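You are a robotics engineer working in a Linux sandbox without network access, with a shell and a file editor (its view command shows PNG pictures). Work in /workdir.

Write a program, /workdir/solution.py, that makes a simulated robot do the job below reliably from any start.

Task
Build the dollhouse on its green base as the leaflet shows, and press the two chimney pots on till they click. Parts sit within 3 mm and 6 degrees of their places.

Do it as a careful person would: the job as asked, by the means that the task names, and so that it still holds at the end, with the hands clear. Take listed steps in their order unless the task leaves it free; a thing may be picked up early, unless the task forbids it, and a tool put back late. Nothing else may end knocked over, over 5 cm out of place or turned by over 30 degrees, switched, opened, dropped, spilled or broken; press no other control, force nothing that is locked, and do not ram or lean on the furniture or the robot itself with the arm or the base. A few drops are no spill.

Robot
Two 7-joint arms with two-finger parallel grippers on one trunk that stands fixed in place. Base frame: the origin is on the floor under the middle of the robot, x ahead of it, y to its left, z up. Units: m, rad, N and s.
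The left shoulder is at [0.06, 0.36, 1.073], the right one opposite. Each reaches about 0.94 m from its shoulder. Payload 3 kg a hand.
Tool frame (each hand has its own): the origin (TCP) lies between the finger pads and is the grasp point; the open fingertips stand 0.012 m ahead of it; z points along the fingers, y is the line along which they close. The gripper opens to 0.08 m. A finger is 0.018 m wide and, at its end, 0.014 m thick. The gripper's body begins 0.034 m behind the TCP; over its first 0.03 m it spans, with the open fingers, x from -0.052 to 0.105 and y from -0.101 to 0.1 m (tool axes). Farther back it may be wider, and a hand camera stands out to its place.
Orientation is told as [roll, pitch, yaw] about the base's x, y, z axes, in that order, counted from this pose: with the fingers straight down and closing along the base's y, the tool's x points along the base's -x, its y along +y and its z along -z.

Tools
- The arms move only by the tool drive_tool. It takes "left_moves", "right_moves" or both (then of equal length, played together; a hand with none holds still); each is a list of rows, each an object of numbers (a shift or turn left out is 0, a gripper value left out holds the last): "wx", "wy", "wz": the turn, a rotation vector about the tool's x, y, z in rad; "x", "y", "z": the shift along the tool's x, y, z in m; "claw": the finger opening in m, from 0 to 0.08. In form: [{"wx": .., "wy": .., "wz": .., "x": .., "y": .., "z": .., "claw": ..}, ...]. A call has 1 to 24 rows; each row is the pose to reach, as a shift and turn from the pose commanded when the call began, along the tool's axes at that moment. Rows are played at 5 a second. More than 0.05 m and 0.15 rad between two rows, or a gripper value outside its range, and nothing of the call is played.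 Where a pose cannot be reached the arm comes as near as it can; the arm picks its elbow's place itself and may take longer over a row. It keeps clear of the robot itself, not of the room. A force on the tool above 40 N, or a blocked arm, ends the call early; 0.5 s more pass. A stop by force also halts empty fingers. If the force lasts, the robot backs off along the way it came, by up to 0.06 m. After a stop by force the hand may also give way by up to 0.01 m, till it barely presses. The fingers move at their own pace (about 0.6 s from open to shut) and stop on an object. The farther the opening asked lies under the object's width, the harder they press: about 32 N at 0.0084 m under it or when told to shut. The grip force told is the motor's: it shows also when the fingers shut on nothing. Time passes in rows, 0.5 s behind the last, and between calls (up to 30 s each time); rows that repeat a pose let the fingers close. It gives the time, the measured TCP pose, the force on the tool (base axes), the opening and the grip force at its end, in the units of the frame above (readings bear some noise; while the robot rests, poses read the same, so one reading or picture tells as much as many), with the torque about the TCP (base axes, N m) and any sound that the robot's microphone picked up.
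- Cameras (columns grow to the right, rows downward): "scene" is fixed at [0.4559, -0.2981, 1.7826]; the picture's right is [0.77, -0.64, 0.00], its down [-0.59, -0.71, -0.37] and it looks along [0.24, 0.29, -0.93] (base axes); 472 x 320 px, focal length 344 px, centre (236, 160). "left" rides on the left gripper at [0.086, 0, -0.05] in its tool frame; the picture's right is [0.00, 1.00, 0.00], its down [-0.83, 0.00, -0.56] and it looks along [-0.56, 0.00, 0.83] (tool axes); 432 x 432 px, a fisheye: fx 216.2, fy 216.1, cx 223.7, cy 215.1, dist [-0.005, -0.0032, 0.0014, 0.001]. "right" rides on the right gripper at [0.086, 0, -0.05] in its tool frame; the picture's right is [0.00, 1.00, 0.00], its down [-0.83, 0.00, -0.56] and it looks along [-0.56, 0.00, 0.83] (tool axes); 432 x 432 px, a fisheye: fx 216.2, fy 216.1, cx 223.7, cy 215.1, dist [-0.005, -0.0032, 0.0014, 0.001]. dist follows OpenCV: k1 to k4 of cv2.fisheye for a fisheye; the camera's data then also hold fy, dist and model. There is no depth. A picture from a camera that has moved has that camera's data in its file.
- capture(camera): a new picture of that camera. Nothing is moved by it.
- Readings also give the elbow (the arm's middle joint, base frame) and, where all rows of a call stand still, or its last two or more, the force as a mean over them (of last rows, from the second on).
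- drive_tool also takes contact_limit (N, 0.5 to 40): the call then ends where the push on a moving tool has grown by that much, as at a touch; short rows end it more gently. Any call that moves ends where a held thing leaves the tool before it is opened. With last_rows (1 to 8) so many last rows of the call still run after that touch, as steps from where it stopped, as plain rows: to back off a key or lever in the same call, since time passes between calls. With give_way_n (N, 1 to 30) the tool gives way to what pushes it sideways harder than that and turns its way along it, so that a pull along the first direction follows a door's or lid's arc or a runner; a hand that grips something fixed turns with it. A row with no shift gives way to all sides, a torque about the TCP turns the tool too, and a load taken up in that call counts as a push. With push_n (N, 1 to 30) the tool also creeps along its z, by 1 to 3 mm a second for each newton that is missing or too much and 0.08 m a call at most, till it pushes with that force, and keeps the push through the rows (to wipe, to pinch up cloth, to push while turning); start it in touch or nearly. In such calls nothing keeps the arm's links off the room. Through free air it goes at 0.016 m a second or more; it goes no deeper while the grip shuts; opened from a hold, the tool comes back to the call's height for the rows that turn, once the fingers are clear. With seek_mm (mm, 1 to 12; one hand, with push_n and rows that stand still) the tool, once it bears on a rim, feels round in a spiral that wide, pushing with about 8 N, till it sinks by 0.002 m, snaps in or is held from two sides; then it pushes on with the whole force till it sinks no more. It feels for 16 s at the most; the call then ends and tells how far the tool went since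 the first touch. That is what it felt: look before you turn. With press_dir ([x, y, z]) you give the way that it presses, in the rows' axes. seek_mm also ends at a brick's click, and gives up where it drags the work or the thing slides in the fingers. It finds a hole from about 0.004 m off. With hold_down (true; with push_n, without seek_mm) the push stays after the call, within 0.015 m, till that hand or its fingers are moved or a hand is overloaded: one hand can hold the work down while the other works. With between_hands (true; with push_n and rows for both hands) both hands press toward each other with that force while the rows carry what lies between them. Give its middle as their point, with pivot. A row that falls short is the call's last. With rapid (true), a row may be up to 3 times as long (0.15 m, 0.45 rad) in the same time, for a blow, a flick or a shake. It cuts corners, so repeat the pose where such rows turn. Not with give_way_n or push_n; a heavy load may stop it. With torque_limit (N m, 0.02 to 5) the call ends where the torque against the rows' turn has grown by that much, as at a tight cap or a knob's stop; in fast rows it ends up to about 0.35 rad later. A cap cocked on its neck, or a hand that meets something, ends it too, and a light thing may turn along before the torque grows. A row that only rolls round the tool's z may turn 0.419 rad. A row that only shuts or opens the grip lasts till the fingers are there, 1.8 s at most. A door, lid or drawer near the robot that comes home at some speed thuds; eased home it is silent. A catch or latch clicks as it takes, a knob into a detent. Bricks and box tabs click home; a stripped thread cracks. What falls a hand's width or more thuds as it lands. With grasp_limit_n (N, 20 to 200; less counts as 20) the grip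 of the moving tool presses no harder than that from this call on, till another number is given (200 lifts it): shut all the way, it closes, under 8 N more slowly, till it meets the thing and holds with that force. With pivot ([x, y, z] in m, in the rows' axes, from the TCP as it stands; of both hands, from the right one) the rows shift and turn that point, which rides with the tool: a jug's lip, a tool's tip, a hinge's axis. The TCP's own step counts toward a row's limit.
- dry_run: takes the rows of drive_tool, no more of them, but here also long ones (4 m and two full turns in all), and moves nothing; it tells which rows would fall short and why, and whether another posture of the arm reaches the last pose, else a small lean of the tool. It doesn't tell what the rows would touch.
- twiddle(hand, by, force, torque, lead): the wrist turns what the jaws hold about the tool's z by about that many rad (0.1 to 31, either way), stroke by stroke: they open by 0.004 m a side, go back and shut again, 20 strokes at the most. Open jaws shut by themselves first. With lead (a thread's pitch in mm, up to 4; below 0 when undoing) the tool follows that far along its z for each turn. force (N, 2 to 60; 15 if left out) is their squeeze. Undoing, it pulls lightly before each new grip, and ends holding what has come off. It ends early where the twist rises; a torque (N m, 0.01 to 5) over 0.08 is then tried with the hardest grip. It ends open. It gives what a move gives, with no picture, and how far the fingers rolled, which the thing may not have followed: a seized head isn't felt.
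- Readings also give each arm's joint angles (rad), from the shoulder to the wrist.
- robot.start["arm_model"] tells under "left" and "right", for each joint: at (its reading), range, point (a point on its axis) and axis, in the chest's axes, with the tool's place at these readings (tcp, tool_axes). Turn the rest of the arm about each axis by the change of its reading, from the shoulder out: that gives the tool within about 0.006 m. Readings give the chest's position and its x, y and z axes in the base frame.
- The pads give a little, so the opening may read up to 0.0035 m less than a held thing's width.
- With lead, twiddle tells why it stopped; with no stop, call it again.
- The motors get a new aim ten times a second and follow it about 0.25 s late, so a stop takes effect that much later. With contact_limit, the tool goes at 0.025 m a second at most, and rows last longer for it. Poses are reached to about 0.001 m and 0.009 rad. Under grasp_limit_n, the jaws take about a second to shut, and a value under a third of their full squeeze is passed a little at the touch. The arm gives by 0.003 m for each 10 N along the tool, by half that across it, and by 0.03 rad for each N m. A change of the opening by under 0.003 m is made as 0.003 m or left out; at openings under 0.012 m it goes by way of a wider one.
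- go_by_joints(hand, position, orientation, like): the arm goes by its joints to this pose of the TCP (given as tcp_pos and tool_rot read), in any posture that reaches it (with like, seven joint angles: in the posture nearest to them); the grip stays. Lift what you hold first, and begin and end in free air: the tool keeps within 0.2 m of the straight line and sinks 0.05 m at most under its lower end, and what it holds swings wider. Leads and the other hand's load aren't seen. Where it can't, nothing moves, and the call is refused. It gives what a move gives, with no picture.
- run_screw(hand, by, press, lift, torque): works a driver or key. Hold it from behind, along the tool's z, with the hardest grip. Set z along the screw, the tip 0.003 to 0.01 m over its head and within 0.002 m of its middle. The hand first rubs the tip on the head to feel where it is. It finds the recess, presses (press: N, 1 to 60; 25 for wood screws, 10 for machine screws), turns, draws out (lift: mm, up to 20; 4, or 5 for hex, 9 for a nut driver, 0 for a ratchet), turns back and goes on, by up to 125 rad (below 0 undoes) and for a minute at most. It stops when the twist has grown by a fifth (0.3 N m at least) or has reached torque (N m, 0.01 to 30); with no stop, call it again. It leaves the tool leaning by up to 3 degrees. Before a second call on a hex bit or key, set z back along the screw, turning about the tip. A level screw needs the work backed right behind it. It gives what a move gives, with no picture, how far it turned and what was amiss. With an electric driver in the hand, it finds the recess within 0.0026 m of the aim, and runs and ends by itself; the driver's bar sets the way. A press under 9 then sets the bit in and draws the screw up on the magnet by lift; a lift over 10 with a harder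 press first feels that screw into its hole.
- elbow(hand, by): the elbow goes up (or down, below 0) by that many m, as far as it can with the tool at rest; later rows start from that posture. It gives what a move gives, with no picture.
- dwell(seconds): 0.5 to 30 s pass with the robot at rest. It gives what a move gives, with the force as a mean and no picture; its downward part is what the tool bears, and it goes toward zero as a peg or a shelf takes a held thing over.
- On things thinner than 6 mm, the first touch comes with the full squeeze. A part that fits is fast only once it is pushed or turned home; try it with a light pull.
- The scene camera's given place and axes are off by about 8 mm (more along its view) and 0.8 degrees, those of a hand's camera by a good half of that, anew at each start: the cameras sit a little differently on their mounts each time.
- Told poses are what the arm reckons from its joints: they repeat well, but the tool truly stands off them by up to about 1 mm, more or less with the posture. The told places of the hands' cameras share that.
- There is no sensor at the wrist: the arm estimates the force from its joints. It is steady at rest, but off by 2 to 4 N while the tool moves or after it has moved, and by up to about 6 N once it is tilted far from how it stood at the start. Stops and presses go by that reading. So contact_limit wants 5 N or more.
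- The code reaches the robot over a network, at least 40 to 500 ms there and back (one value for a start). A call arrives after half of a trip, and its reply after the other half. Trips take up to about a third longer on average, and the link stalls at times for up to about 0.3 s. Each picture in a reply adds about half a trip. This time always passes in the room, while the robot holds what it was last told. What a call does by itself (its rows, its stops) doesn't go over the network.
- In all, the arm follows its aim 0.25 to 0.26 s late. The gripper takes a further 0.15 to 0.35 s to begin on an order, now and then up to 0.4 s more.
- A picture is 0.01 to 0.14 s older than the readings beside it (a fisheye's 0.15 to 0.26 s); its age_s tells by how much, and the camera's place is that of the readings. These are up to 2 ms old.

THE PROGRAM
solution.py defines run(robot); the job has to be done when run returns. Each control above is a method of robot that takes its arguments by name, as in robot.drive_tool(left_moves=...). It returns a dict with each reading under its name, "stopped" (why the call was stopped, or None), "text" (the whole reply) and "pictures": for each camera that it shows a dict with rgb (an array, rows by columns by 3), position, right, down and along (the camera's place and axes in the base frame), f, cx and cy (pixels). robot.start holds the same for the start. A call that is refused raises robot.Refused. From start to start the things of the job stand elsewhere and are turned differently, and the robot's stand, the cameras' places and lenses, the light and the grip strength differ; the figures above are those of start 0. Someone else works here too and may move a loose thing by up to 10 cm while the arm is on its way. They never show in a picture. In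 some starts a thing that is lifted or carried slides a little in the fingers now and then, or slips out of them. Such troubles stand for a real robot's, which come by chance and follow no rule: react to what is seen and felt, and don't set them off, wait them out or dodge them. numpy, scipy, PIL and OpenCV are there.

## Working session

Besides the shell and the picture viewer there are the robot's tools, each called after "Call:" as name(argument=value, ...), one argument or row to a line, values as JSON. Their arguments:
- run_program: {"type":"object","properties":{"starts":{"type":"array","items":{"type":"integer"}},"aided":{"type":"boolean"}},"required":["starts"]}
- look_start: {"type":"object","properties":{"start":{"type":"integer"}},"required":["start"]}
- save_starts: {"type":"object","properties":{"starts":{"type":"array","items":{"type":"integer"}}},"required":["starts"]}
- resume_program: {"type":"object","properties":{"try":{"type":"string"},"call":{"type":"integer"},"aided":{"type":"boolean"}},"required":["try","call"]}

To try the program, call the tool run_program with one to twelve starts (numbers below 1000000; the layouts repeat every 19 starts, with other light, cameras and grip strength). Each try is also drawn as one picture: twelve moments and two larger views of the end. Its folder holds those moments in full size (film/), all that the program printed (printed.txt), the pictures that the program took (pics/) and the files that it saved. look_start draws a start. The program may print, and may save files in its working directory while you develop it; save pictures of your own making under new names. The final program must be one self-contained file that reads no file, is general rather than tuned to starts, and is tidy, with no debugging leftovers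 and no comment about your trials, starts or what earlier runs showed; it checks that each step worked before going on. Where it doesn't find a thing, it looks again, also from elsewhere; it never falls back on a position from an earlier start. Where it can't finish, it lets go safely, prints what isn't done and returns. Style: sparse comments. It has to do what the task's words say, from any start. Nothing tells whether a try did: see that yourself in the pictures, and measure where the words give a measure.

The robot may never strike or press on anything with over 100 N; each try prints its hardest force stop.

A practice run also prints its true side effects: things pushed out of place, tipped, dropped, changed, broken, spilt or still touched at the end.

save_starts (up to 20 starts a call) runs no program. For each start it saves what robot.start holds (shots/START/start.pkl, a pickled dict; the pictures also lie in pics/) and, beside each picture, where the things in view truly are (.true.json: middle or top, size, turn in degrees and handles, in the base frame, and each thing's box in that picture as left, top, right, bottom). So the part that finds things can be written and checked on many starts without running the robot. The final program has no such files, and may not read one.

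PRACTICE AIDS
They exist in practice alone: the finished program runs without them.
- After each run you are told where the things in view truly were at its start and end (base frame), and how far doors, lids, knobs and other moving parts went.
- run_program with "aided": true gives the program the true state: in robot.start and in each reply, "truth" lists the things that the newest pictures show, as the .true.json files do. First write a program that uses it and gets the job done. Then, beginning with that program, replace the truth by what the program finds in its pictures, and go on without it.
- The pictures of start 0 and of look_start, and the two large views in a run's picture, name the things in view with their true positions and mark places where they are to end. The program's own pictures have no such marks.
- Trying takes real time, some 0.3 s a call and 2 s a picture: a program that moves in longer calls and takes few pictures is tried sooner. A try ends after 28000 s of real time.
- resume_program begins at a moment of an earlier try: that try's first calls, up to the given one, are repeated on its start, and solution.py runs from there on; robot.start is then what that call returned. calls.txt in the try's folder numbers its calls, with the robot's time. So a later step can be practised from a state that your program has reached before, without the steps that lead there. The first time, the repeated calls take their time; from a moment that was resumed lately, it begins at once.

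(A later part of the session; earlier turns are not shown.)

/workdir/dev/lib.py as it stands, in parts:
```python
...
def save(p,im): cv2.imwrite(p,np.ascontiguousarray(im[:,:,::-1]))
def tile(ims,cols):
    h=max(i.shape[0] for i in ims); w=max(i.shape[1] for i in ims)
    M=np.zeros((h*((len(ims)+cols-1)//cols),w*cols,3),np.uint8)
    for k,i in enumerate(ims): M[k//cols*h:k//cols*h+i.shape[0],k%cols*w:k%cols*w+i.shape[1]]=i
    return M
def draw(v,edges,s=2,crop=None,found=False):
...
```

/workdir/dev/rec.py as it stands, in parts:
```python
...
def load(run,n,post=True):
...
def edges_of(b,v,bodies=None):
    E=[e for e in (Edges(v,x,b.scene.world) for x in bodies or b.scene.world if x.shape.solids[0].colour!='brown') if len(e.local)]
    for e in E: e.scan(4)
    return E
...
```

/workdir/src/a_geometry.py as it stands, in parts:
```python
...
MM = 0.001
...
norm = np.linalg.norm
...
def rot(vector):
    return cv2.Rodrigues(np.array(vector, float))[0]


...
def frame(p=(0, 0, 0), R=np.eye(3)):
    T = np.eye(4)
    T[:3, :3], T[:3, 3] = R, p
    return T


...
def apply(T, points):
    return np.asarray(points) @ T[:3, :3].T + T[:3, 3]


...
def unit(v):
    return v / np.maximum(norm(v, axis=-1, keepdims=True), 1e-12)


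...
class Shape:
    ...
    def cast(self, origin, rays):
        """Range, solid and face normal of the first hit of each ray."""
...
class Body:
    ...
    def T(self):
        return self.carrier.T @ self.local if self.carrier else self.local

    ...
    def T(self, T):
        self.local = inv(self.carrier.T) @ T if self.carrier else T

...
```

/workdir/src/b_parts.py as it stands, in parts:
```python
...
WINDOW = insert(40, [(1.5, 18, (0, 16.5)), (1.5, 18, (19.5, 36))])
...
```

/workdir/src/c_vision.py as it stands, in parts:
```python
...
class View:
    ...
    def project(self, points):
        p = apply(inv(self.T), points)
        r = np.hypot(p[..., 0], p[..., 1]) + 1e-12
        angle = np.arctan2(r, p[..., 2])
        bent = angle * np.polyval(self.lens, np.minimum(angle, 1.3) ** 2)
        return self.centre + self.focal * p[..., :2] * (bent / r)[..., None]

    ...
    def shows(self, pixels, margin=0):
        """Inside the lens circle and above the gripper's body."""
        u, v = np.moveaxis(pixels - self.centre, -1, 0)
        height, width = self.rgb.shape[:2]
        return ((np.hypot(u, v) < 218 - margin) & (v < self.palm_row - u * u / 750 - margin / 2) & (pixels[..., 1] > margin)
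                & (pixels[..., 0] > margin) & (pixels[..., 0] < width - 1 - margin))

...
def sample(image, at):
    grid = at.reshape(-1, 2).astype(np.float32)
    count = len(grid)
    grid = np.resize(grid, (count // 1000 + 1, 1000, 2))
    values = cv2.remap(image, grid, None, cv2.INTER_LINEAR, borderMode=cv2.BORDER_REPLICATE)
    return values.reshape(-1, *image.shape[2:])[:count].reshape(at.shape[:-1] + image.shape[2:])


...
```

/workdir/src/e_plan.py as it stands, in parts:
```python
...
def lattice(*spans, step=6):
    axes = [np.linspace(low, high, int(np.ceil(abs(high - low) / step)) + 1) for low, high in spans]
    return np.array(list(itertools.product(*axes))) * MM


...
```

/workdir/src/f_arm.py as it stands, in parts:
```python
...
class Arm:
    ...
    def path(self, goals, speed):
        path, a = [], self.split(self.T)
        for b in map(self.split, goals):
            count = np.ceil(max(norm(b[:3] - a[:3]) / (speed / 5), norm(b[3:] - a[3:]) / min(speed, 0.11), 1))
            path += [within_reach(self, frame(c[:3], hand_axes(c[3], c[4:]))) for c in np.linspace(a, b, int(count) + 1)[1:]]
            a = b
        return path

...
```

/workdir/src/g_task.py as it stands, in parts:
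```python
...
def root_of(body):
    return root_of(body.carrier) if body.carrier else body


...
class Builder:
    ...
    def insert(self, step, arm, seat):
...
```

```bash
cd /workdir; awk '/#### step 10/,/#### step 11/' runs/024_start501/log.txt | cut -c1-210; echo; awk '/#### step 9/,/#### step 10/' runs/024_start502/log.txt | cut -c1-170 | grep -v "dry\|guess"; cat dev/rec.py
```

```text
  502 c231 v72 #### step 10 cpu 65
  502 c231 v72 == window left lean 21 cost 5.8
  507 c233 v73 see long rack 0.72/50 [-0.4 0.5 0.0|-1 1 5]
  512 c236 v74 see long rack 0.56/116 [0.7 -0.3 -0.5|1 0 -7]
  514 c237 v74   grip 43.5 [-0.4 -0.0 -0.5|-3 1 10]
  518 c239 v74   STOP stopped in row 4 (left hand): the held thing left the tool [ 0.7  1.9 -1. ]
  518 c239 v74 DROP 14 window hand [0.787 0.258 0.897] rest [0.787 0.258 0.745]
  537 c248 v78    guess 0.68 [0.774 0.338 0.744] [ 0.   1.  -0.1]
  537 c248 v78    guess 0.66 [0.771 0.338 0.744] [ 0.4  0.7 -0.5]
  537 c248 v78    guess 0.65 [0.775 0.328 0.752] [-0.2  0.  -1. ]
  537 c248 v78    guess 0.65 [0.772 0.334 0.75 ] [ 0.1 -0.6 -0.8]
  537 c248 v78    guess 0.65 [0.782 0.342 0.751] [-0.2 -0.5 -0.8]
  537 c248 v78   track window 0.84 [0.773 0.34  0.742] up [-0.02 -1.    0.02]
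  537 c248 v78 == window left lean 1 cost 13.3
  561 c251 v79 see window 0.69/138 [0.4 -0.6 1.7|36 -1 -4]
  566 c254 v80 see window 0.54/182 [-0.2 0.1 0.2|-14 -2 -8]
  569 c255 v80   grip 42.8 [0.3 0.4 -0.2|11 -16 4]
  570 c256 v80   HANDOVER to right cost 10.8 [0.    0.    0.039] [-0.   -0.26 -0.97]
  577 c258 v80   dry left every row is in reach
  577 c258 v80   dry right every row is in reach
  582 c260 v81 0.54/182 [-0.2 0.1 0.2|-14 -2 -8] held 0.47/152 [-1.0 0.5 0.6|1 26 -1]
  589 c262 v82 see window 0.78/90 [-1.4 0.5 -2.9|2 -6 -8]
  593 c264 v83 see window 0.68/181 [-0.2 0.6 0.2|3 1 1]
  596 c265 v83   grip 43.5 [-0.2 0.9 0.2|6 -0 2]
  611 c270 v84 see base 0.64/406 [0.5 -0.5 -0.0|-1 -1 0] held 0.68/150 [-1.0 0.8 0.6|-1 -7 0]
  617 c274 v85 see base 0.64/443 [0.2 -0.6 -0.1|-1 1 -1] held 0.73/148 [-1.0 1.0 0.6|-2 -7 0]
  617 c274 v85   off [-0.1 1.3 47.1|3 4 -5]
  620 c276 v86 see base 0.62/451 [-0.0 0.0 0.1|-0 0 -0] held 0.73/147 [-0.9 1.0 0.5|-1 -6 -0]
  620 c276 v86   off [0.1 -0.7 47.1|3 -3 1]
  625 c277 v86   height -0.4 [-0.9 -0.9  0.7]
  629 c280 v87 see base 0.67/432 [0.2 0.5 0.1|2 -0 1]
  629 c280 v87   check 0.75 [0.0 -0.8 0.9|10 1 -2]
  629 c280 v87 #### step 11 cpu 86

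  476 c206 v66 #### step 9 cpu 61
  476 c206 v66 == window left lean 9 cost 3.4
  482 c208 v67 see long rack 0.66/138 [-0.3 0.3 -0.1|0 -1 -1]
  487 c211 v68 see long rack 0.58/215 [0.1 -0.2 0.0|1 -1 2]
  490 c212 v68   grip 43.8 [-0.0 0.8 -0.7|-2 0 0]
  496 c214 v68   STOP stopped in row 13 (left hand): the held thing left the tool [0.1 2.2 1. ]
  496 c214 v68   TEXT heard: thud
  496 c214 v68 DROP 15 window hand [0.819 0.126 0.968] rest [0.775 0.345 0.745]
  523 c225 v72   track window 0.85 [0.778 0.203 0.741] up [ 0.05 -1.    0.04]
  523 c225 v72 == window left lean 4 cost 28.6
  544 c228 v73 see window 0.83/103 [1.4 1.1 -0.1|-16 -4 21]
  551 c231 v74 see window 0.59/160 [0.6 -1.4 0.2|-22 -0 16]
  554 c232 v74   grip 43.1 [-1.1 0.1 -2.5|16 14 5]
  556 c233 v74   HANDOVER to right cost 13.7 [0.    0.    0.003] [ 0. -1.  0.]
  571 c235 v74   JOINTS left [-0.492, 0.545, 0.899, 1.988, 1.625, 1.121, -2.562]
  571 c236 v75 0.59/160 [0.6 -1.4 0.2|-22 -0 16] held 0.53/166 [-2.4 0.4 -2.0|2 22 -0]
  582 c239 v76 see window 0.70/135 [-1.9 -0.3 0.1|10 4 -3]
  587 c241 v77 see window 0.70/138 [0.0 -0.7 1.3|-19 5 0]
  590 c242 v77   grip 44.0 [-1.4 0.1 0.9|2 -17 -8]
  602 c245 v77   HANDOVER to left cost 3.4 [0.    0.    0.039] [-0.   -0.16 -0.99]
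  615 c248 v78 0.70/138 [0.0 -0.7 1.3|-19 5 0] held 0.69/165 [-1.3 0.5 0.5|0 -16 -2]
  621 c250 v79 see window 0.70/87 [-0.4 0.4 -2.2|-21 -2 2]
  626 c252 v80 see window 0.59/163 [-0.2 0.5 0.2|5 -4 -3]
  628 c253 v80   grip 43.8 [-0.2 0.6 -0.1|7 2 2]
  644 c258 v81 see base 0.64/463 [0.1 -0.1 -0.3|0 0 1] held 0.66/146 [-0.4 -0.0 -0.2|-0 5 1]
  651 c262 v82 see base 0.65/502 [-0.0 -0.3 0.3|-0 0 -1] held 0.66/146 [-0.4 -0.1 -0.2|-0 5 1]
  651 c262 v82   off [-0.1 0.4 47.1|4 -5 -3]
  654 c263 v82   STOP stopped in row 7 (left hand): touch [-0.4  0.3  0.7]
  654 c263 v82   height 25.8 [-0.4  0.3  0.7]
  657 c266 v83 see base 0.65/506 [-0.0 0.0 -0.2|0 0 1] held 0.67/146 [-0.6 -0.0 0.2|-0 5 1]
  657 c266 v83   off [-0.1 -0.6 46.8|-3 -3 -3]
  663 c267 v83   height -0.9 [0.1 2.5 0.9]
  667 c270 v84 see base 0.66/481 [-0.0 -0.0 -0.0|-1 -0 -0]
  667 c270 v84   check 0.72 [-0.3 -0.6 1.2|12 6 3]
  667 c270 v84 #### step 10 cpu 85
from lib import *
class FR:
    def __init__(s): s.start={k+'_'+n:v for k in('left','right') for n,v in dict(tcp_pos=[0,0,0],tool_rot=[0,0,0],contact_force=[0,0,0],width=0,**{'joint angles':[0]*7}).items()}
trace=lambda *a:None
import lib; lib.trace=trace
def load(run,n,post=True):
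    run=run if '/' in run else '/workdir/runs/'+run
    d=pickle.load(open('%s/rec/%03d.pk'%(run,n),'rb')); st=d['state']; f='%s/rec/%03d.post'%(run,n)
    if post and os.path.exists(f): st=pickle.load(open(f,'rb'))
    b=Builder(FR()); lib._restore(b,st)
    for a in (b.left,b.right):
        a.T,a.width=st['arms'][a.side][2:4]; a.load=next((x for x in b.scene.world if x.carrier is a.hold),None)
    arm=getattr(b,d['side']); v=View(d['pic'],arm,arm.body()); v.name='%d %s'%(n,d['label']); v.truth=d['truth']
    return b,arm,v
def edges_of(b,v,bodies=None):
    E=[e for e in (Edges(v,x,b.scene.world) for x in bodies or b.scene.world if x.shape.solids[0].colour!='brown') if len(e.local)]
    for e in E: e.scan(4)
    return E
if __name__=='__main__':
    run=sys.argv[1]; ims=[]; s=2; crop=(0,0,432,380); raw=False
    for a in sys.argv[2:]:
        if a[0]=='s': s=int(a[1:])
        elif a[0]=='c': crop=eval(a[1:])
        elif a=='raw': raw=not raw
        else:
            b,arm,v=load(run,int(a)); ims.append(draw(v,[] if raw else edges_of(b,v),s,crop))
    save('/workdir/v/a.png',tile(ims,min(len(ims),max(1,1800//ims[0].shape[1]))))
```

View /workdir/runs/024_start501/film.png

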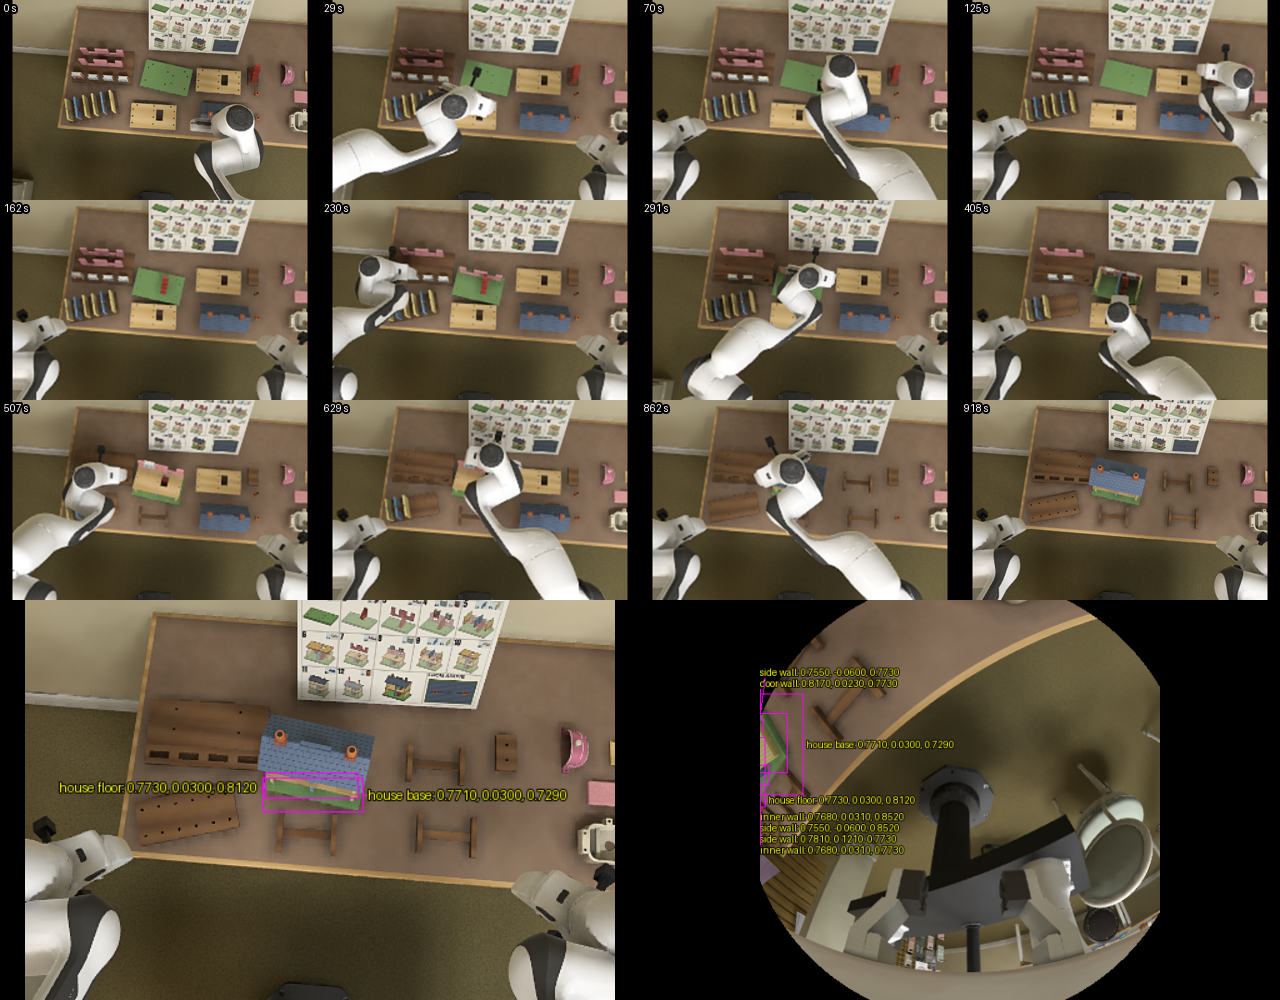

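```bash
cd /workdir/dev; cat lib.py | head -40; cat > /tmp/w.py <<'EOF'
import sys; sys.path.insert(0,'/workdir/dev')
from rec import *
ims=[]
for run,n in (('024_start501',85),('024_start501',70),('024_start502',82),('024_start502',83),('024_start501',80),('024_start501',81),('024_start501',82),('024_start501',83)):
    b,arm,v=load(run,n); p=[x for x in b.scene.windows if x.stray or root_of(x) in b.arms] if 0 else None
    ims.append(draw(v,[],3,(150,130,300,290)))
save('/workdir/v/a.png',tile(ims,4))
EOF
python /tmp/w.py
```

```text
import pickle,glob,os,sys,time
_src=''.join(open(f).read() for f in sorted(glob.glob('/workdir/src/*.py')))
exec(compile(_src,'src','exec'))
np.set_printoptions(precision=2,suppress=True,linewidth=170)
class FA:
    def __init__(s): s.mount_error=np.zeros(6); s.tint=np.zeros(3)
FINGERS=lambda w: Shape([Solid('other',[(x,s*(w/2+y),z) for x in(-11,11) for y,z in((-1,14),(16,14),(27,-25),(27,-36),(-1,-36))]) for s in(-1,1)])
def loadv(f,arm):
    d=pickle.load(open(f,'rb')); v=View(d['pic'],arm); v.name=os.path.basename(f)[:-4]; v.truth=d.get('truth')
    v.hand=Body('hand',FINGERS(d.get('w',0.08)*1e3),v.told@inv(MOUNT)); return v
def save(p,im): cv2.imwrite(p,np.ascontiguousarray(im[:,:,::-1]))
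def tile(ims,cols):
    h=max(i.shape[0] for i in ims); w=max(i.shape[1] for i in ims)
    M=np.zeros((h*((len(ims)+cols-1)//cols),w*cols,3),np.uint8)
    for k,i in enumerate(ims): M[k//cols*h:k//cols*h+i.shape[0],k%cols*w:k%cols*w+i.shape[1]]=i
    return M
def draw(v,edges,s=2,crop=None,found=False):
    im=cv2.resize(v.rgb.astype(np.uint8),None,fx=s,fy=s,interpolation=cv2.INTER_CUBIC)
    for e in edges:
        if e.view is not v: continue
        px,gap,b=e.match(0.8)
        for p,g,bb,a in zip(px,gap,b,e.across):
            q=((p+0.5)*s-0.5)*16
            cv2.circle(im,tuple(int(x) for x in q.round()),12,(0,255,255) if bb>0.5 else (255,0,255),-1,cv2.LINE_AA,4)
    if crop is not None: im=im[max(0,crop[1])*s:crop[3]*s,max(0,crop[0])*s:crop[2]*s]
    im=im.copy(); cv2.putText(im,getattr(v,'name',''),(3,14),0,0.5,(255,255,0)); return im
def around(v,body,pad=12):
    p=v.project(apply(body.T,body.shape.corners)); return [int(x) for x in np.r_[p.min(0)-pad,p.max(0)+pad]]
def ortho(v,o,ex,ey,w,h,res=0.0002,grid=0.01):
    a,b=np.meshgrid((np.arange(int(round(w/res)))+.5)*res,(np.arange(int(round(h/res)))+.5)*res)
    uv=v.project(np.array(o)+a[...,None]*np.array(ex)+b[...,None]*np.array(ey)).astype(np.float32)
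    im=cv2.remap(v.rgb.astype(np.uint8),uv,None,cv2.INTER_CUBIC)
    if grid:
        n=int(round(grid/res))
        for dx in (-1,0):
            for dy in (-1,0): im[n+dx::n,n+dy::n]=(0,255,255)
    return im
def from_truth(truth):
    out=[]
    for t in truth:
```

View /workdir/v/a.png

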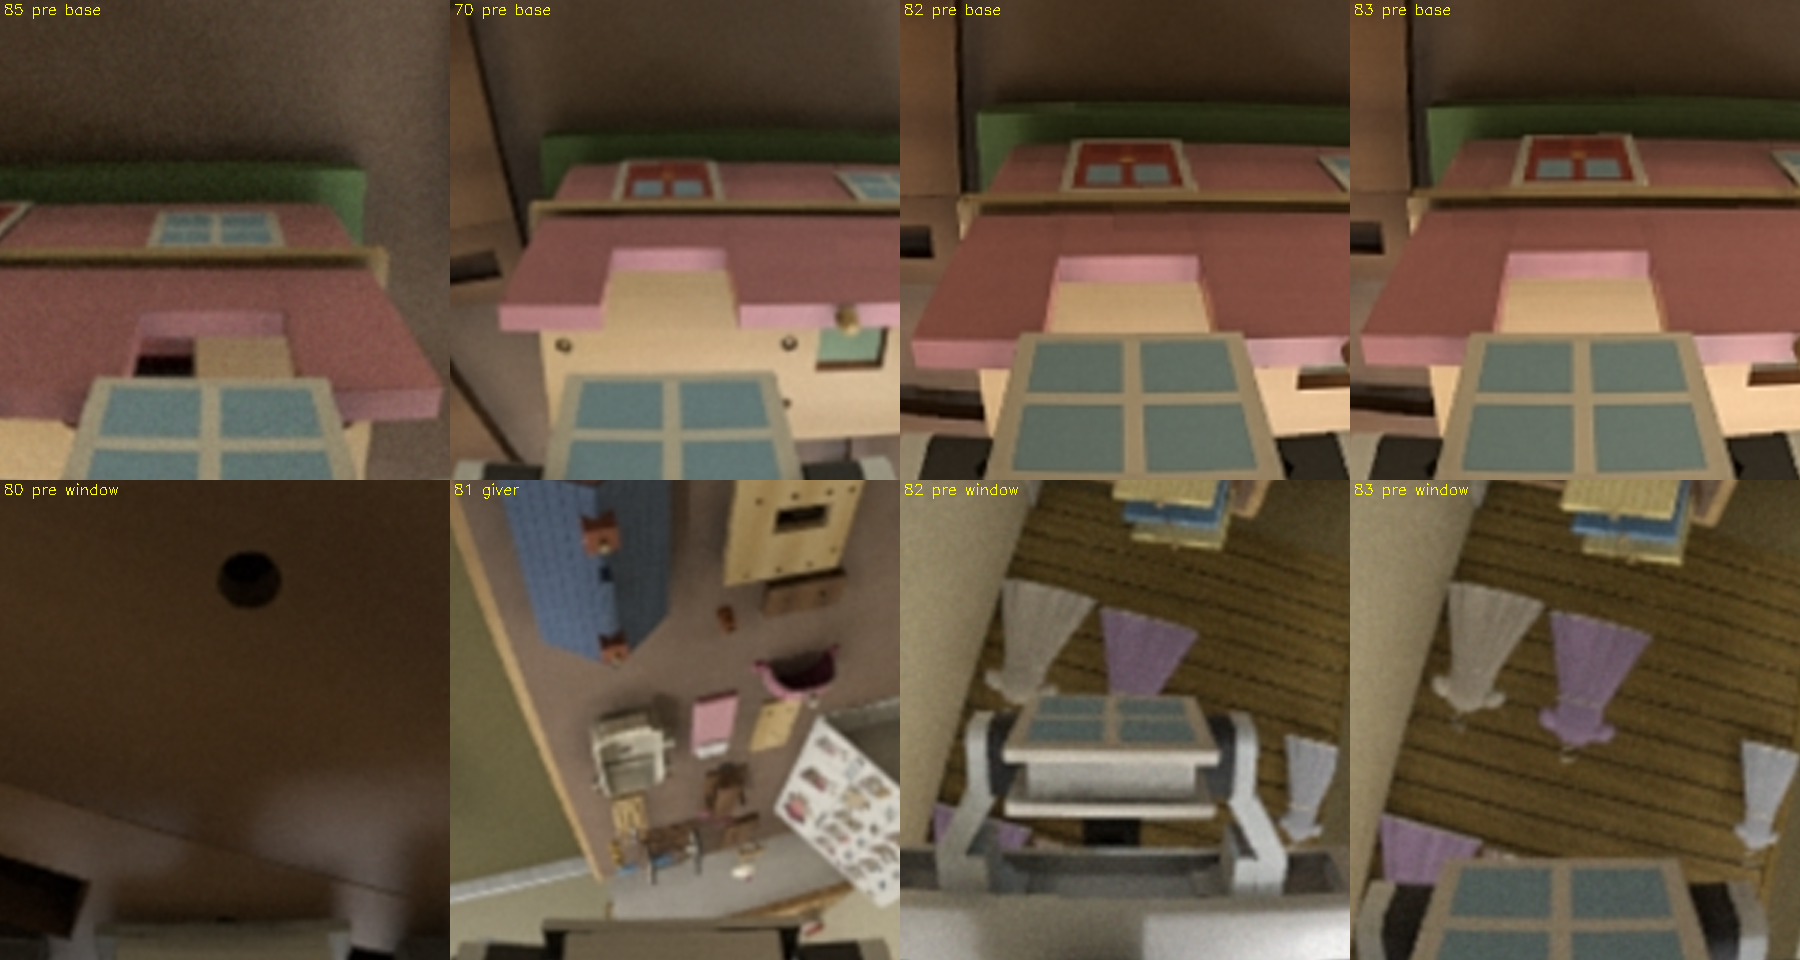

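```bash
cd /workdir/dev; cat > /tmp/w.py <<'EOF'
import sys; sys.path.insert(0,'/workdir/dev')
from rec import *
ims=[]
for run,n in (('024_start504',122),('024_start504',125),('024_start504',126),('024_start503',16),('024_start503',17),('024_start503',19)):
    b,arm,v=load(run,n)
    ims.append(cv2.resize(draw(v,[],2,(0,0,432,360)),None,fx=0.7,fy=0.7,interpolation=cv2.INTER_AREA))
save('/workdir/v/a.png',tile(ims,3))
EOF
python /tmp/w.py; awk '/DROP/,/c406/' ../runs/024_start504/log.txt | cut -c1-150 | grep -v guess | head -12;  awk '/#### step 10/,/c272/' ../runs/024_start506/log.txt | cut -c1-150 | head
```

```text
  744 c388 v120 DROP 8 chimney pot hand [ 0.693 -0.41   0.845] rest [ 0.684 -0.46   0.732]
  771 c399 v124   track chimney pot 0.82 [ 0.747 -0.564  0.734] up [-0.02  0.03  1.  ]
  771 c399 v124 == chimney pot right lean 14 cost 0.7
  782 c401 v125 see chimney pot 0.75/26 [-0.0 -0.3 -0.1|4 -1 0]
  787 c403 v125   STOP stopped in row 18 (right hand): touch [1.5 1.1 0. ]
  787 c404 v126 see chimney pot 0.68/49 [0.9 0.4 0.3|5 9 0]
  787 c404 v126   MISS True [2.4 0.5 -8.2|-0 -3 -0]
  813 c416 v130   track chimney pot 0.81 [ 0.747 -0.564  0.734] up [-0.01  0.02  1.  ]
  813 c416 v130 == chimney pot right lean 14 cost 0.7
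  824 c418 v131 see chimney pot 0.76/25 [-0.1 -0.5 -0.1|3 -3 0]
  829 c420 v131   STOP stopped in row 18 (right hand): touch [-0.4  0.8  1.6]
  829 c421 v132 see chimney pot 0.70/49 [0.5 0.4 0.2|-5 7 -0]
  487 c249 v80 #### step 10 cpu 74
  487 c249 v80 == window left lean 30 cost 9.9
  492 c251 v81 see long rack 0.74/44 [0.8 0.1 0.4|-1 2 -5]
  496 c254 v82 see long rack 0.38/100 [0.1 0.1 -0.5|0 0 -3]
  496 c254 v82   MISS False [-0.6 -0.0 -0.1|4 -8 -4]
  517 c264 v86 find long rack [(0.73, 0.37), (0.72, 0.26)]
  517 c264 v86   found long rack moved by [8. 1.]
  517 c264 v86 == window left lean 30 cost 9.9
  529 c267 v87 see long rack 0.74/43 [0.3 0.1 0.0|-0 0 -1]
  533 c270 v88 see long rack 0.34/99 [0.1 1.6 -0.8|1 0 5]
```

View /workdir/v/a.png

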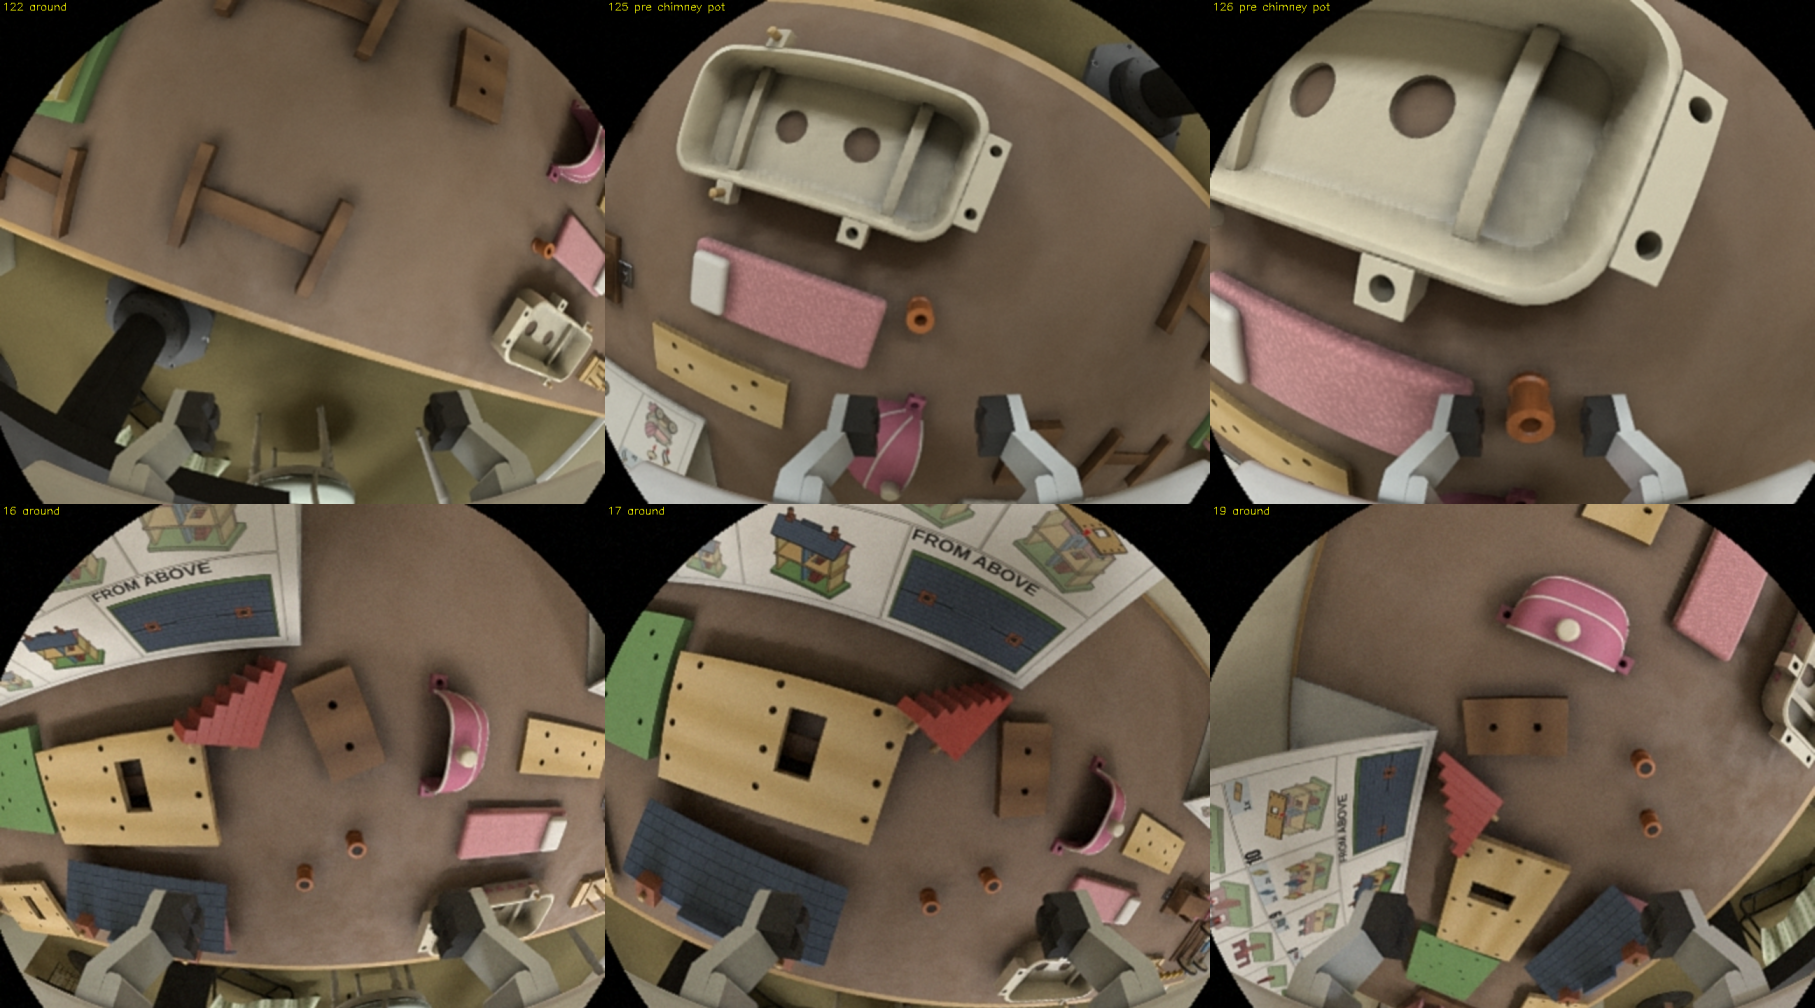

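```bash
cd /workdir/dev; cat > /tmp/w.py <<'EOF'
import sys; sys.path.insert(0,'/workdir/dev')
from rec import *
ims=[]
for run,n in (('024_start506',81),('024_start506',82),('024_start510',84),('024_start511',83),('024_start500',24),('024_start500',23)):
    b,arm,v=load(run,n)
    ims.append(draw(v,edges_of(b,v),3,(125,150,325,340) if n>30 else (120,60,320,250)))
save('/workdir/v/a.png',tile(ims,3))
EOF
python /tmp/w.py; grep -h -B2 -A1 "RECHECK" ../runs/024_start500/log.txt ../runs/024_start501/log.txt | cut -c1-120; for f in ../runs/024_start5*/log.txt; do awk '/ grip /{print p} {p=$0}' $f | grep -oE "see [a-z ]+ 0\.[0-5][0-9]" | awk '{printf "%s%s ", substr($2,1,2),$NF}'; echo; done
```

```text
  147 c59 v20 see base 0.79/254 [-0.1 2.6 -0.5|1 -10 -32]
  147 c59 v20   check 0.00 [0.0 0.0 0.0|-0 0 0]
  171 c69 v24   RECHECK 0.65 [0.2 -0.0 -0.8|4 -3 12]
  171 c69 v24 #### step 1 cpu 40
--
  156 c58 v20 see base 0.79/223 [0.1 4.3 -0.1|-1 3 -39]
  156 c58 v20   check 0.00 [0.0 0.0 0.0|0 0 0]
  182 c68 v24   RECHECK 0.66 [0.1 0.3 -0.9|6 -1 2]
  182 c68 v24 #### step 1 cpu 40
lo0.55 lo0.49 
lo0.58 lo0.52 lo0.56 wi0.54 
lo0.57 lo0.58 wi0.59 wi0.59 lo0.52 

lo0.56 lo0.57 lo0.52 lo0.48 
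lo0.53 lo0.52 lo0.58 
lo0.58 lo0.55 lo0.44 
lo0.57 lo0.59 lo0.56 lo0.51 
lo0.57 lo0.57 lo0.52 
lo0.54 lo0.51 ba0.58 lo0.54 lo0.54 
lo0.55 lo0.55 lo0.50 
lo0.58 lo0.57 lo0.47 lo0.45 lo0.43 
```

View /workdir/v/a.png

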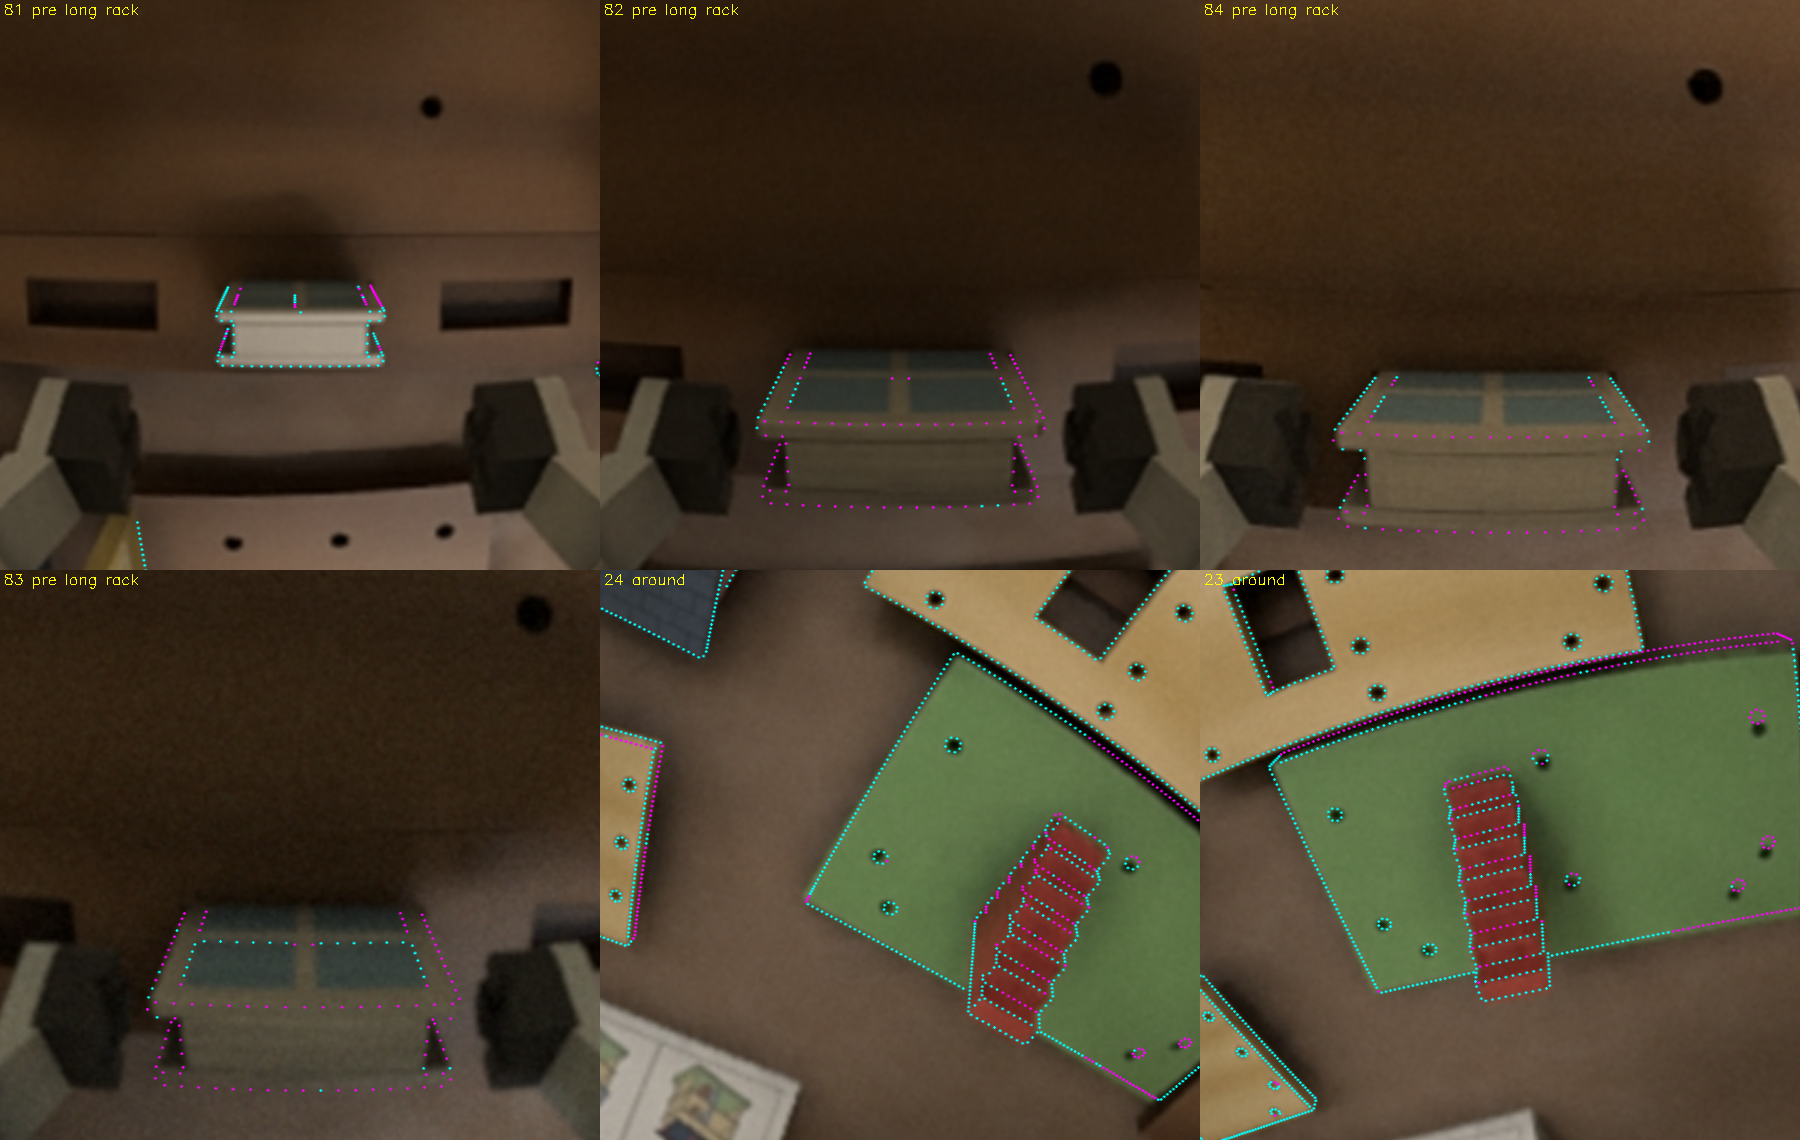

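```bash
cd /workdir/dev; cat > /tmp/w.py <<'EOF'
import sys; sys.path.insert(0,'/workdir/dev')
from rec import *
Q=[frame(WINDOW.middle)@frame(R=rot((0,k*np.pi/2,0)))@frame(-WINDOW.middle) for k in range(4)]
def prof(view,part,world,T):
    P=apply(T,lattice((-13,13),(-6.4,6.4),(40,40),step=0.8)).reshape(-1,17,3); px=view.project(P); eye=view.T[:3,3]
    F=P.reshape(-1,3); reach=view.cast(unit(F-eye),world)[0]
    ok=((reach>norm(F-eye,axis=1)-1*MM)&view.shows(px.reshape(-1,2))).reshape(-1,17).all(1)
    face=T[:3,2]@unit(eye-F.mean(0)); w=norm(px[16,0]-px[16,-1])
    if ok.sum()<6 or face<0.2 or w<5: return None
    p=np.log(sample(view.rgb,px[ok]).sum(2).mean(0)); return face,w,p
import re
for run in ['024_start5%02d'%k for k in (1,2,4,5,6,7,8,10,11)]:
    for f in sorted(glob.glob('/workdir/runs/%s/rec/*.pk'%run)):
        lab=pickle.load(open(f,'rb'))['label']; n=int(f[-6:-3])
        if lab not in('pre long rack','pre window','giver','around') or n<55: continue
        if lab!='pre long rack' and run[-2:] not in('01','02'): continue
        b,arm,v=load(run,n)
        if lab=='around':
            m=79 if run[-1]=='1' else 73
            if n>m: continue
            b2,_,_=load(run,m); 
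            for x,y in zip(b.scene.windows,b2.scene.windows): x.carrier=None; x.T=y.T; x.stray=y.stray
        for w in b.scene.windows:
            if w.seated or (lab!='pre long rack' and not w.stray): continue
            for k in range(4):
                r=prof(v,w,b.scene.world,w.T@Q[k])
                if r and (r[1]>11 or w.stray): print(run[-3:],n,lab[:9],k,'face %.2f px %.0f'%r[:2],'ptp %.2f'%np.ptp(r[2]),'sd %.3f'%r[2].std(), (np.round((r[2]-r[2].mean())*100).astype(int)[::2] if w.stray else ''))
EOF
python /tmp/w.py > /tmp/o.txt; grep -v "pre long" /tmp/o.txt; grep "pre long" /tmp/o.txt | awk '{printf "%s/%s/%s/%s ",$5,$7,$9,$13}'
```

```text
501 78 around 0 face 0.28 px 6 ptp 0.64 sd 0.214 [-43 -31 -15   0  12  19  20  17  14]
501 78 around 1 face 0.48 px 6 ptp 0.66 sd 0.172 [-48 -19   1  11  13   9   3   3  18]
501 79 pre windo 2 face 0.53 px 8 ptp 0.75 sd 0.176 [-26 -17 -10  -5  -2   0   4  16  49]
501 80 pre windo 2 face 0.80 px 21 ptp 0.69 sd 0.209 [-47 -31 -12   1  12  14  14  18  22]
501 81 giver 2 face 0.80 px 21 ptp 0.17 sd 0.041 [  2 -13   2   1   2   3   3  -4   2]
501 82 pre windo 0 face 0.92 px 19 ptp 1.05 sd 0.304 [ 28  24  15  12  -3 -26 -73   3  32]
501 83 pre windo 0 face 0.67 px 20 ptp 1.00 sd 0.339 [ 58  19  -6 -14 -39 -37 -33  27  44]
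502 73 pre windo 3 face 0.40 px 6 ptp 0.47 sd 0.124 [ 36   8  -6 -10 -10  -9  -6   5   0]
502 74 pre windo 3 face 0.79 px 23 ptp 0.60 sd 0.192 [ 36   5 -18 -16 -15  -7  -7  29  11]
502 75 giver 3 face 0.79 px 23 ptp 1.16 sd 0.408 [ 60  17  -4 -16 -22 -55 -56  46  57]
502 76 pre windo 2 face 0.59 px 11 ptp 0.25 sd 0.066 [ 3 -4 -5 -5 -4 -2  1  5 20]
502 77 pre windo 2 face 0.81 px 22 ptp 0.37 sd 0.148 [ 19  17  13  10   1 -18 -16 -17  -6]
502 78 giver 2 face 0.81 px 22 ptp 0.10 sd 0.025 [-2  3 -1  0 -1 -1 -1  4 -2]
502 79 pre windo 0 face 0.88 px 17 ptp 1.35 sd 0.394 [ 50  53  16  -6 -28 -31 -78   9  43]
502 80 pre windo 0 face 0.65 px 18 ptp 1.08 sd 0.414 [ 66  19 -25 -27 -42 -33 -34  43  66]
0/0.81/14/0.063 3/0.24/13/0.325 0/0.87/15/0.048 0/0.56/18/0.090 0/0.66/17/0.052 0/0.92/15/0.038 0/0.77/20/0.074 0/0.80/15/0.085 3/0.26/14/0.259 0/0.88/16/0.091 0/0.53/20/0.114 0/0.65/18/0.088 0/0.94/16/0.061 0/0.83/23/0.053 0/0.79/15/0.056 3/0.24/14/0.323 0/0.86/16/0.063 0/0.50/19/0.077 0/0.60/17/0.083 0/0.94/14/0.031 0/0.76/21/0.067 0/0.83/15/0.057 3/0.24/14/0.216 0/0.90/16/0.047 0/0.58/20/0.204 0/0.70/19/0.119 0/0.92/15/0.035 0/0.77/21/0.055 0/0.83/15/0.039 3/0.25/14/0.349 0/0.90/15/0.047 0/0.60/20/0.166 0/0.72/19/0.130 0/0.96/15/0.036 0/0.88/24/0.089 0/0.96/15/0.043 0/0.88/23/0.088 0/0.96/15/0.048 0/0.88/23/0.056 0/0.96/15/0.034 0/0.88/23/0.108 0/0.96/15/0.041 0/0.88/23/0.052 0/0.96/15/0.075 0/0.88/23/0.044 0/0.96/15/0.036 0/0.88/23/0.075 0/0.80/15/0.044 3/0.26/14/0.341 0/0.87/15/0.076 0/0.54/19/0.098 0/0.65/18/0.086 0/0.95/14/0.046 0/0.80/22/0.070 0/0.84/15/0.053 3/0.25/14/0.256 0/0.91/16/0.054 0/0.59/22/0.203 0/0.73/22/0.134 0/0.96/14/0.058 0/0.81/24/0.058 0/0.86/16/0.064 3/0.25/14/0.279 0/0.93/16/0.045 0/0.63/23/0.081 0/0.78/23/0.046 0/0.97/17/0.029 0/0.92/27/0.068 0/0.98/17/0.039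 0/0.92/27/0.029 0/0.83/15/0.036 3/0.26/14/0.188 0/0.91/16/0.028 0/0.58/21/0.138 0/0.71/21/0.103 0/0.94/16/0.023 0/0.82/24/0.061 0/0.94/16/0.037 0/0.82/23/0.038 
```

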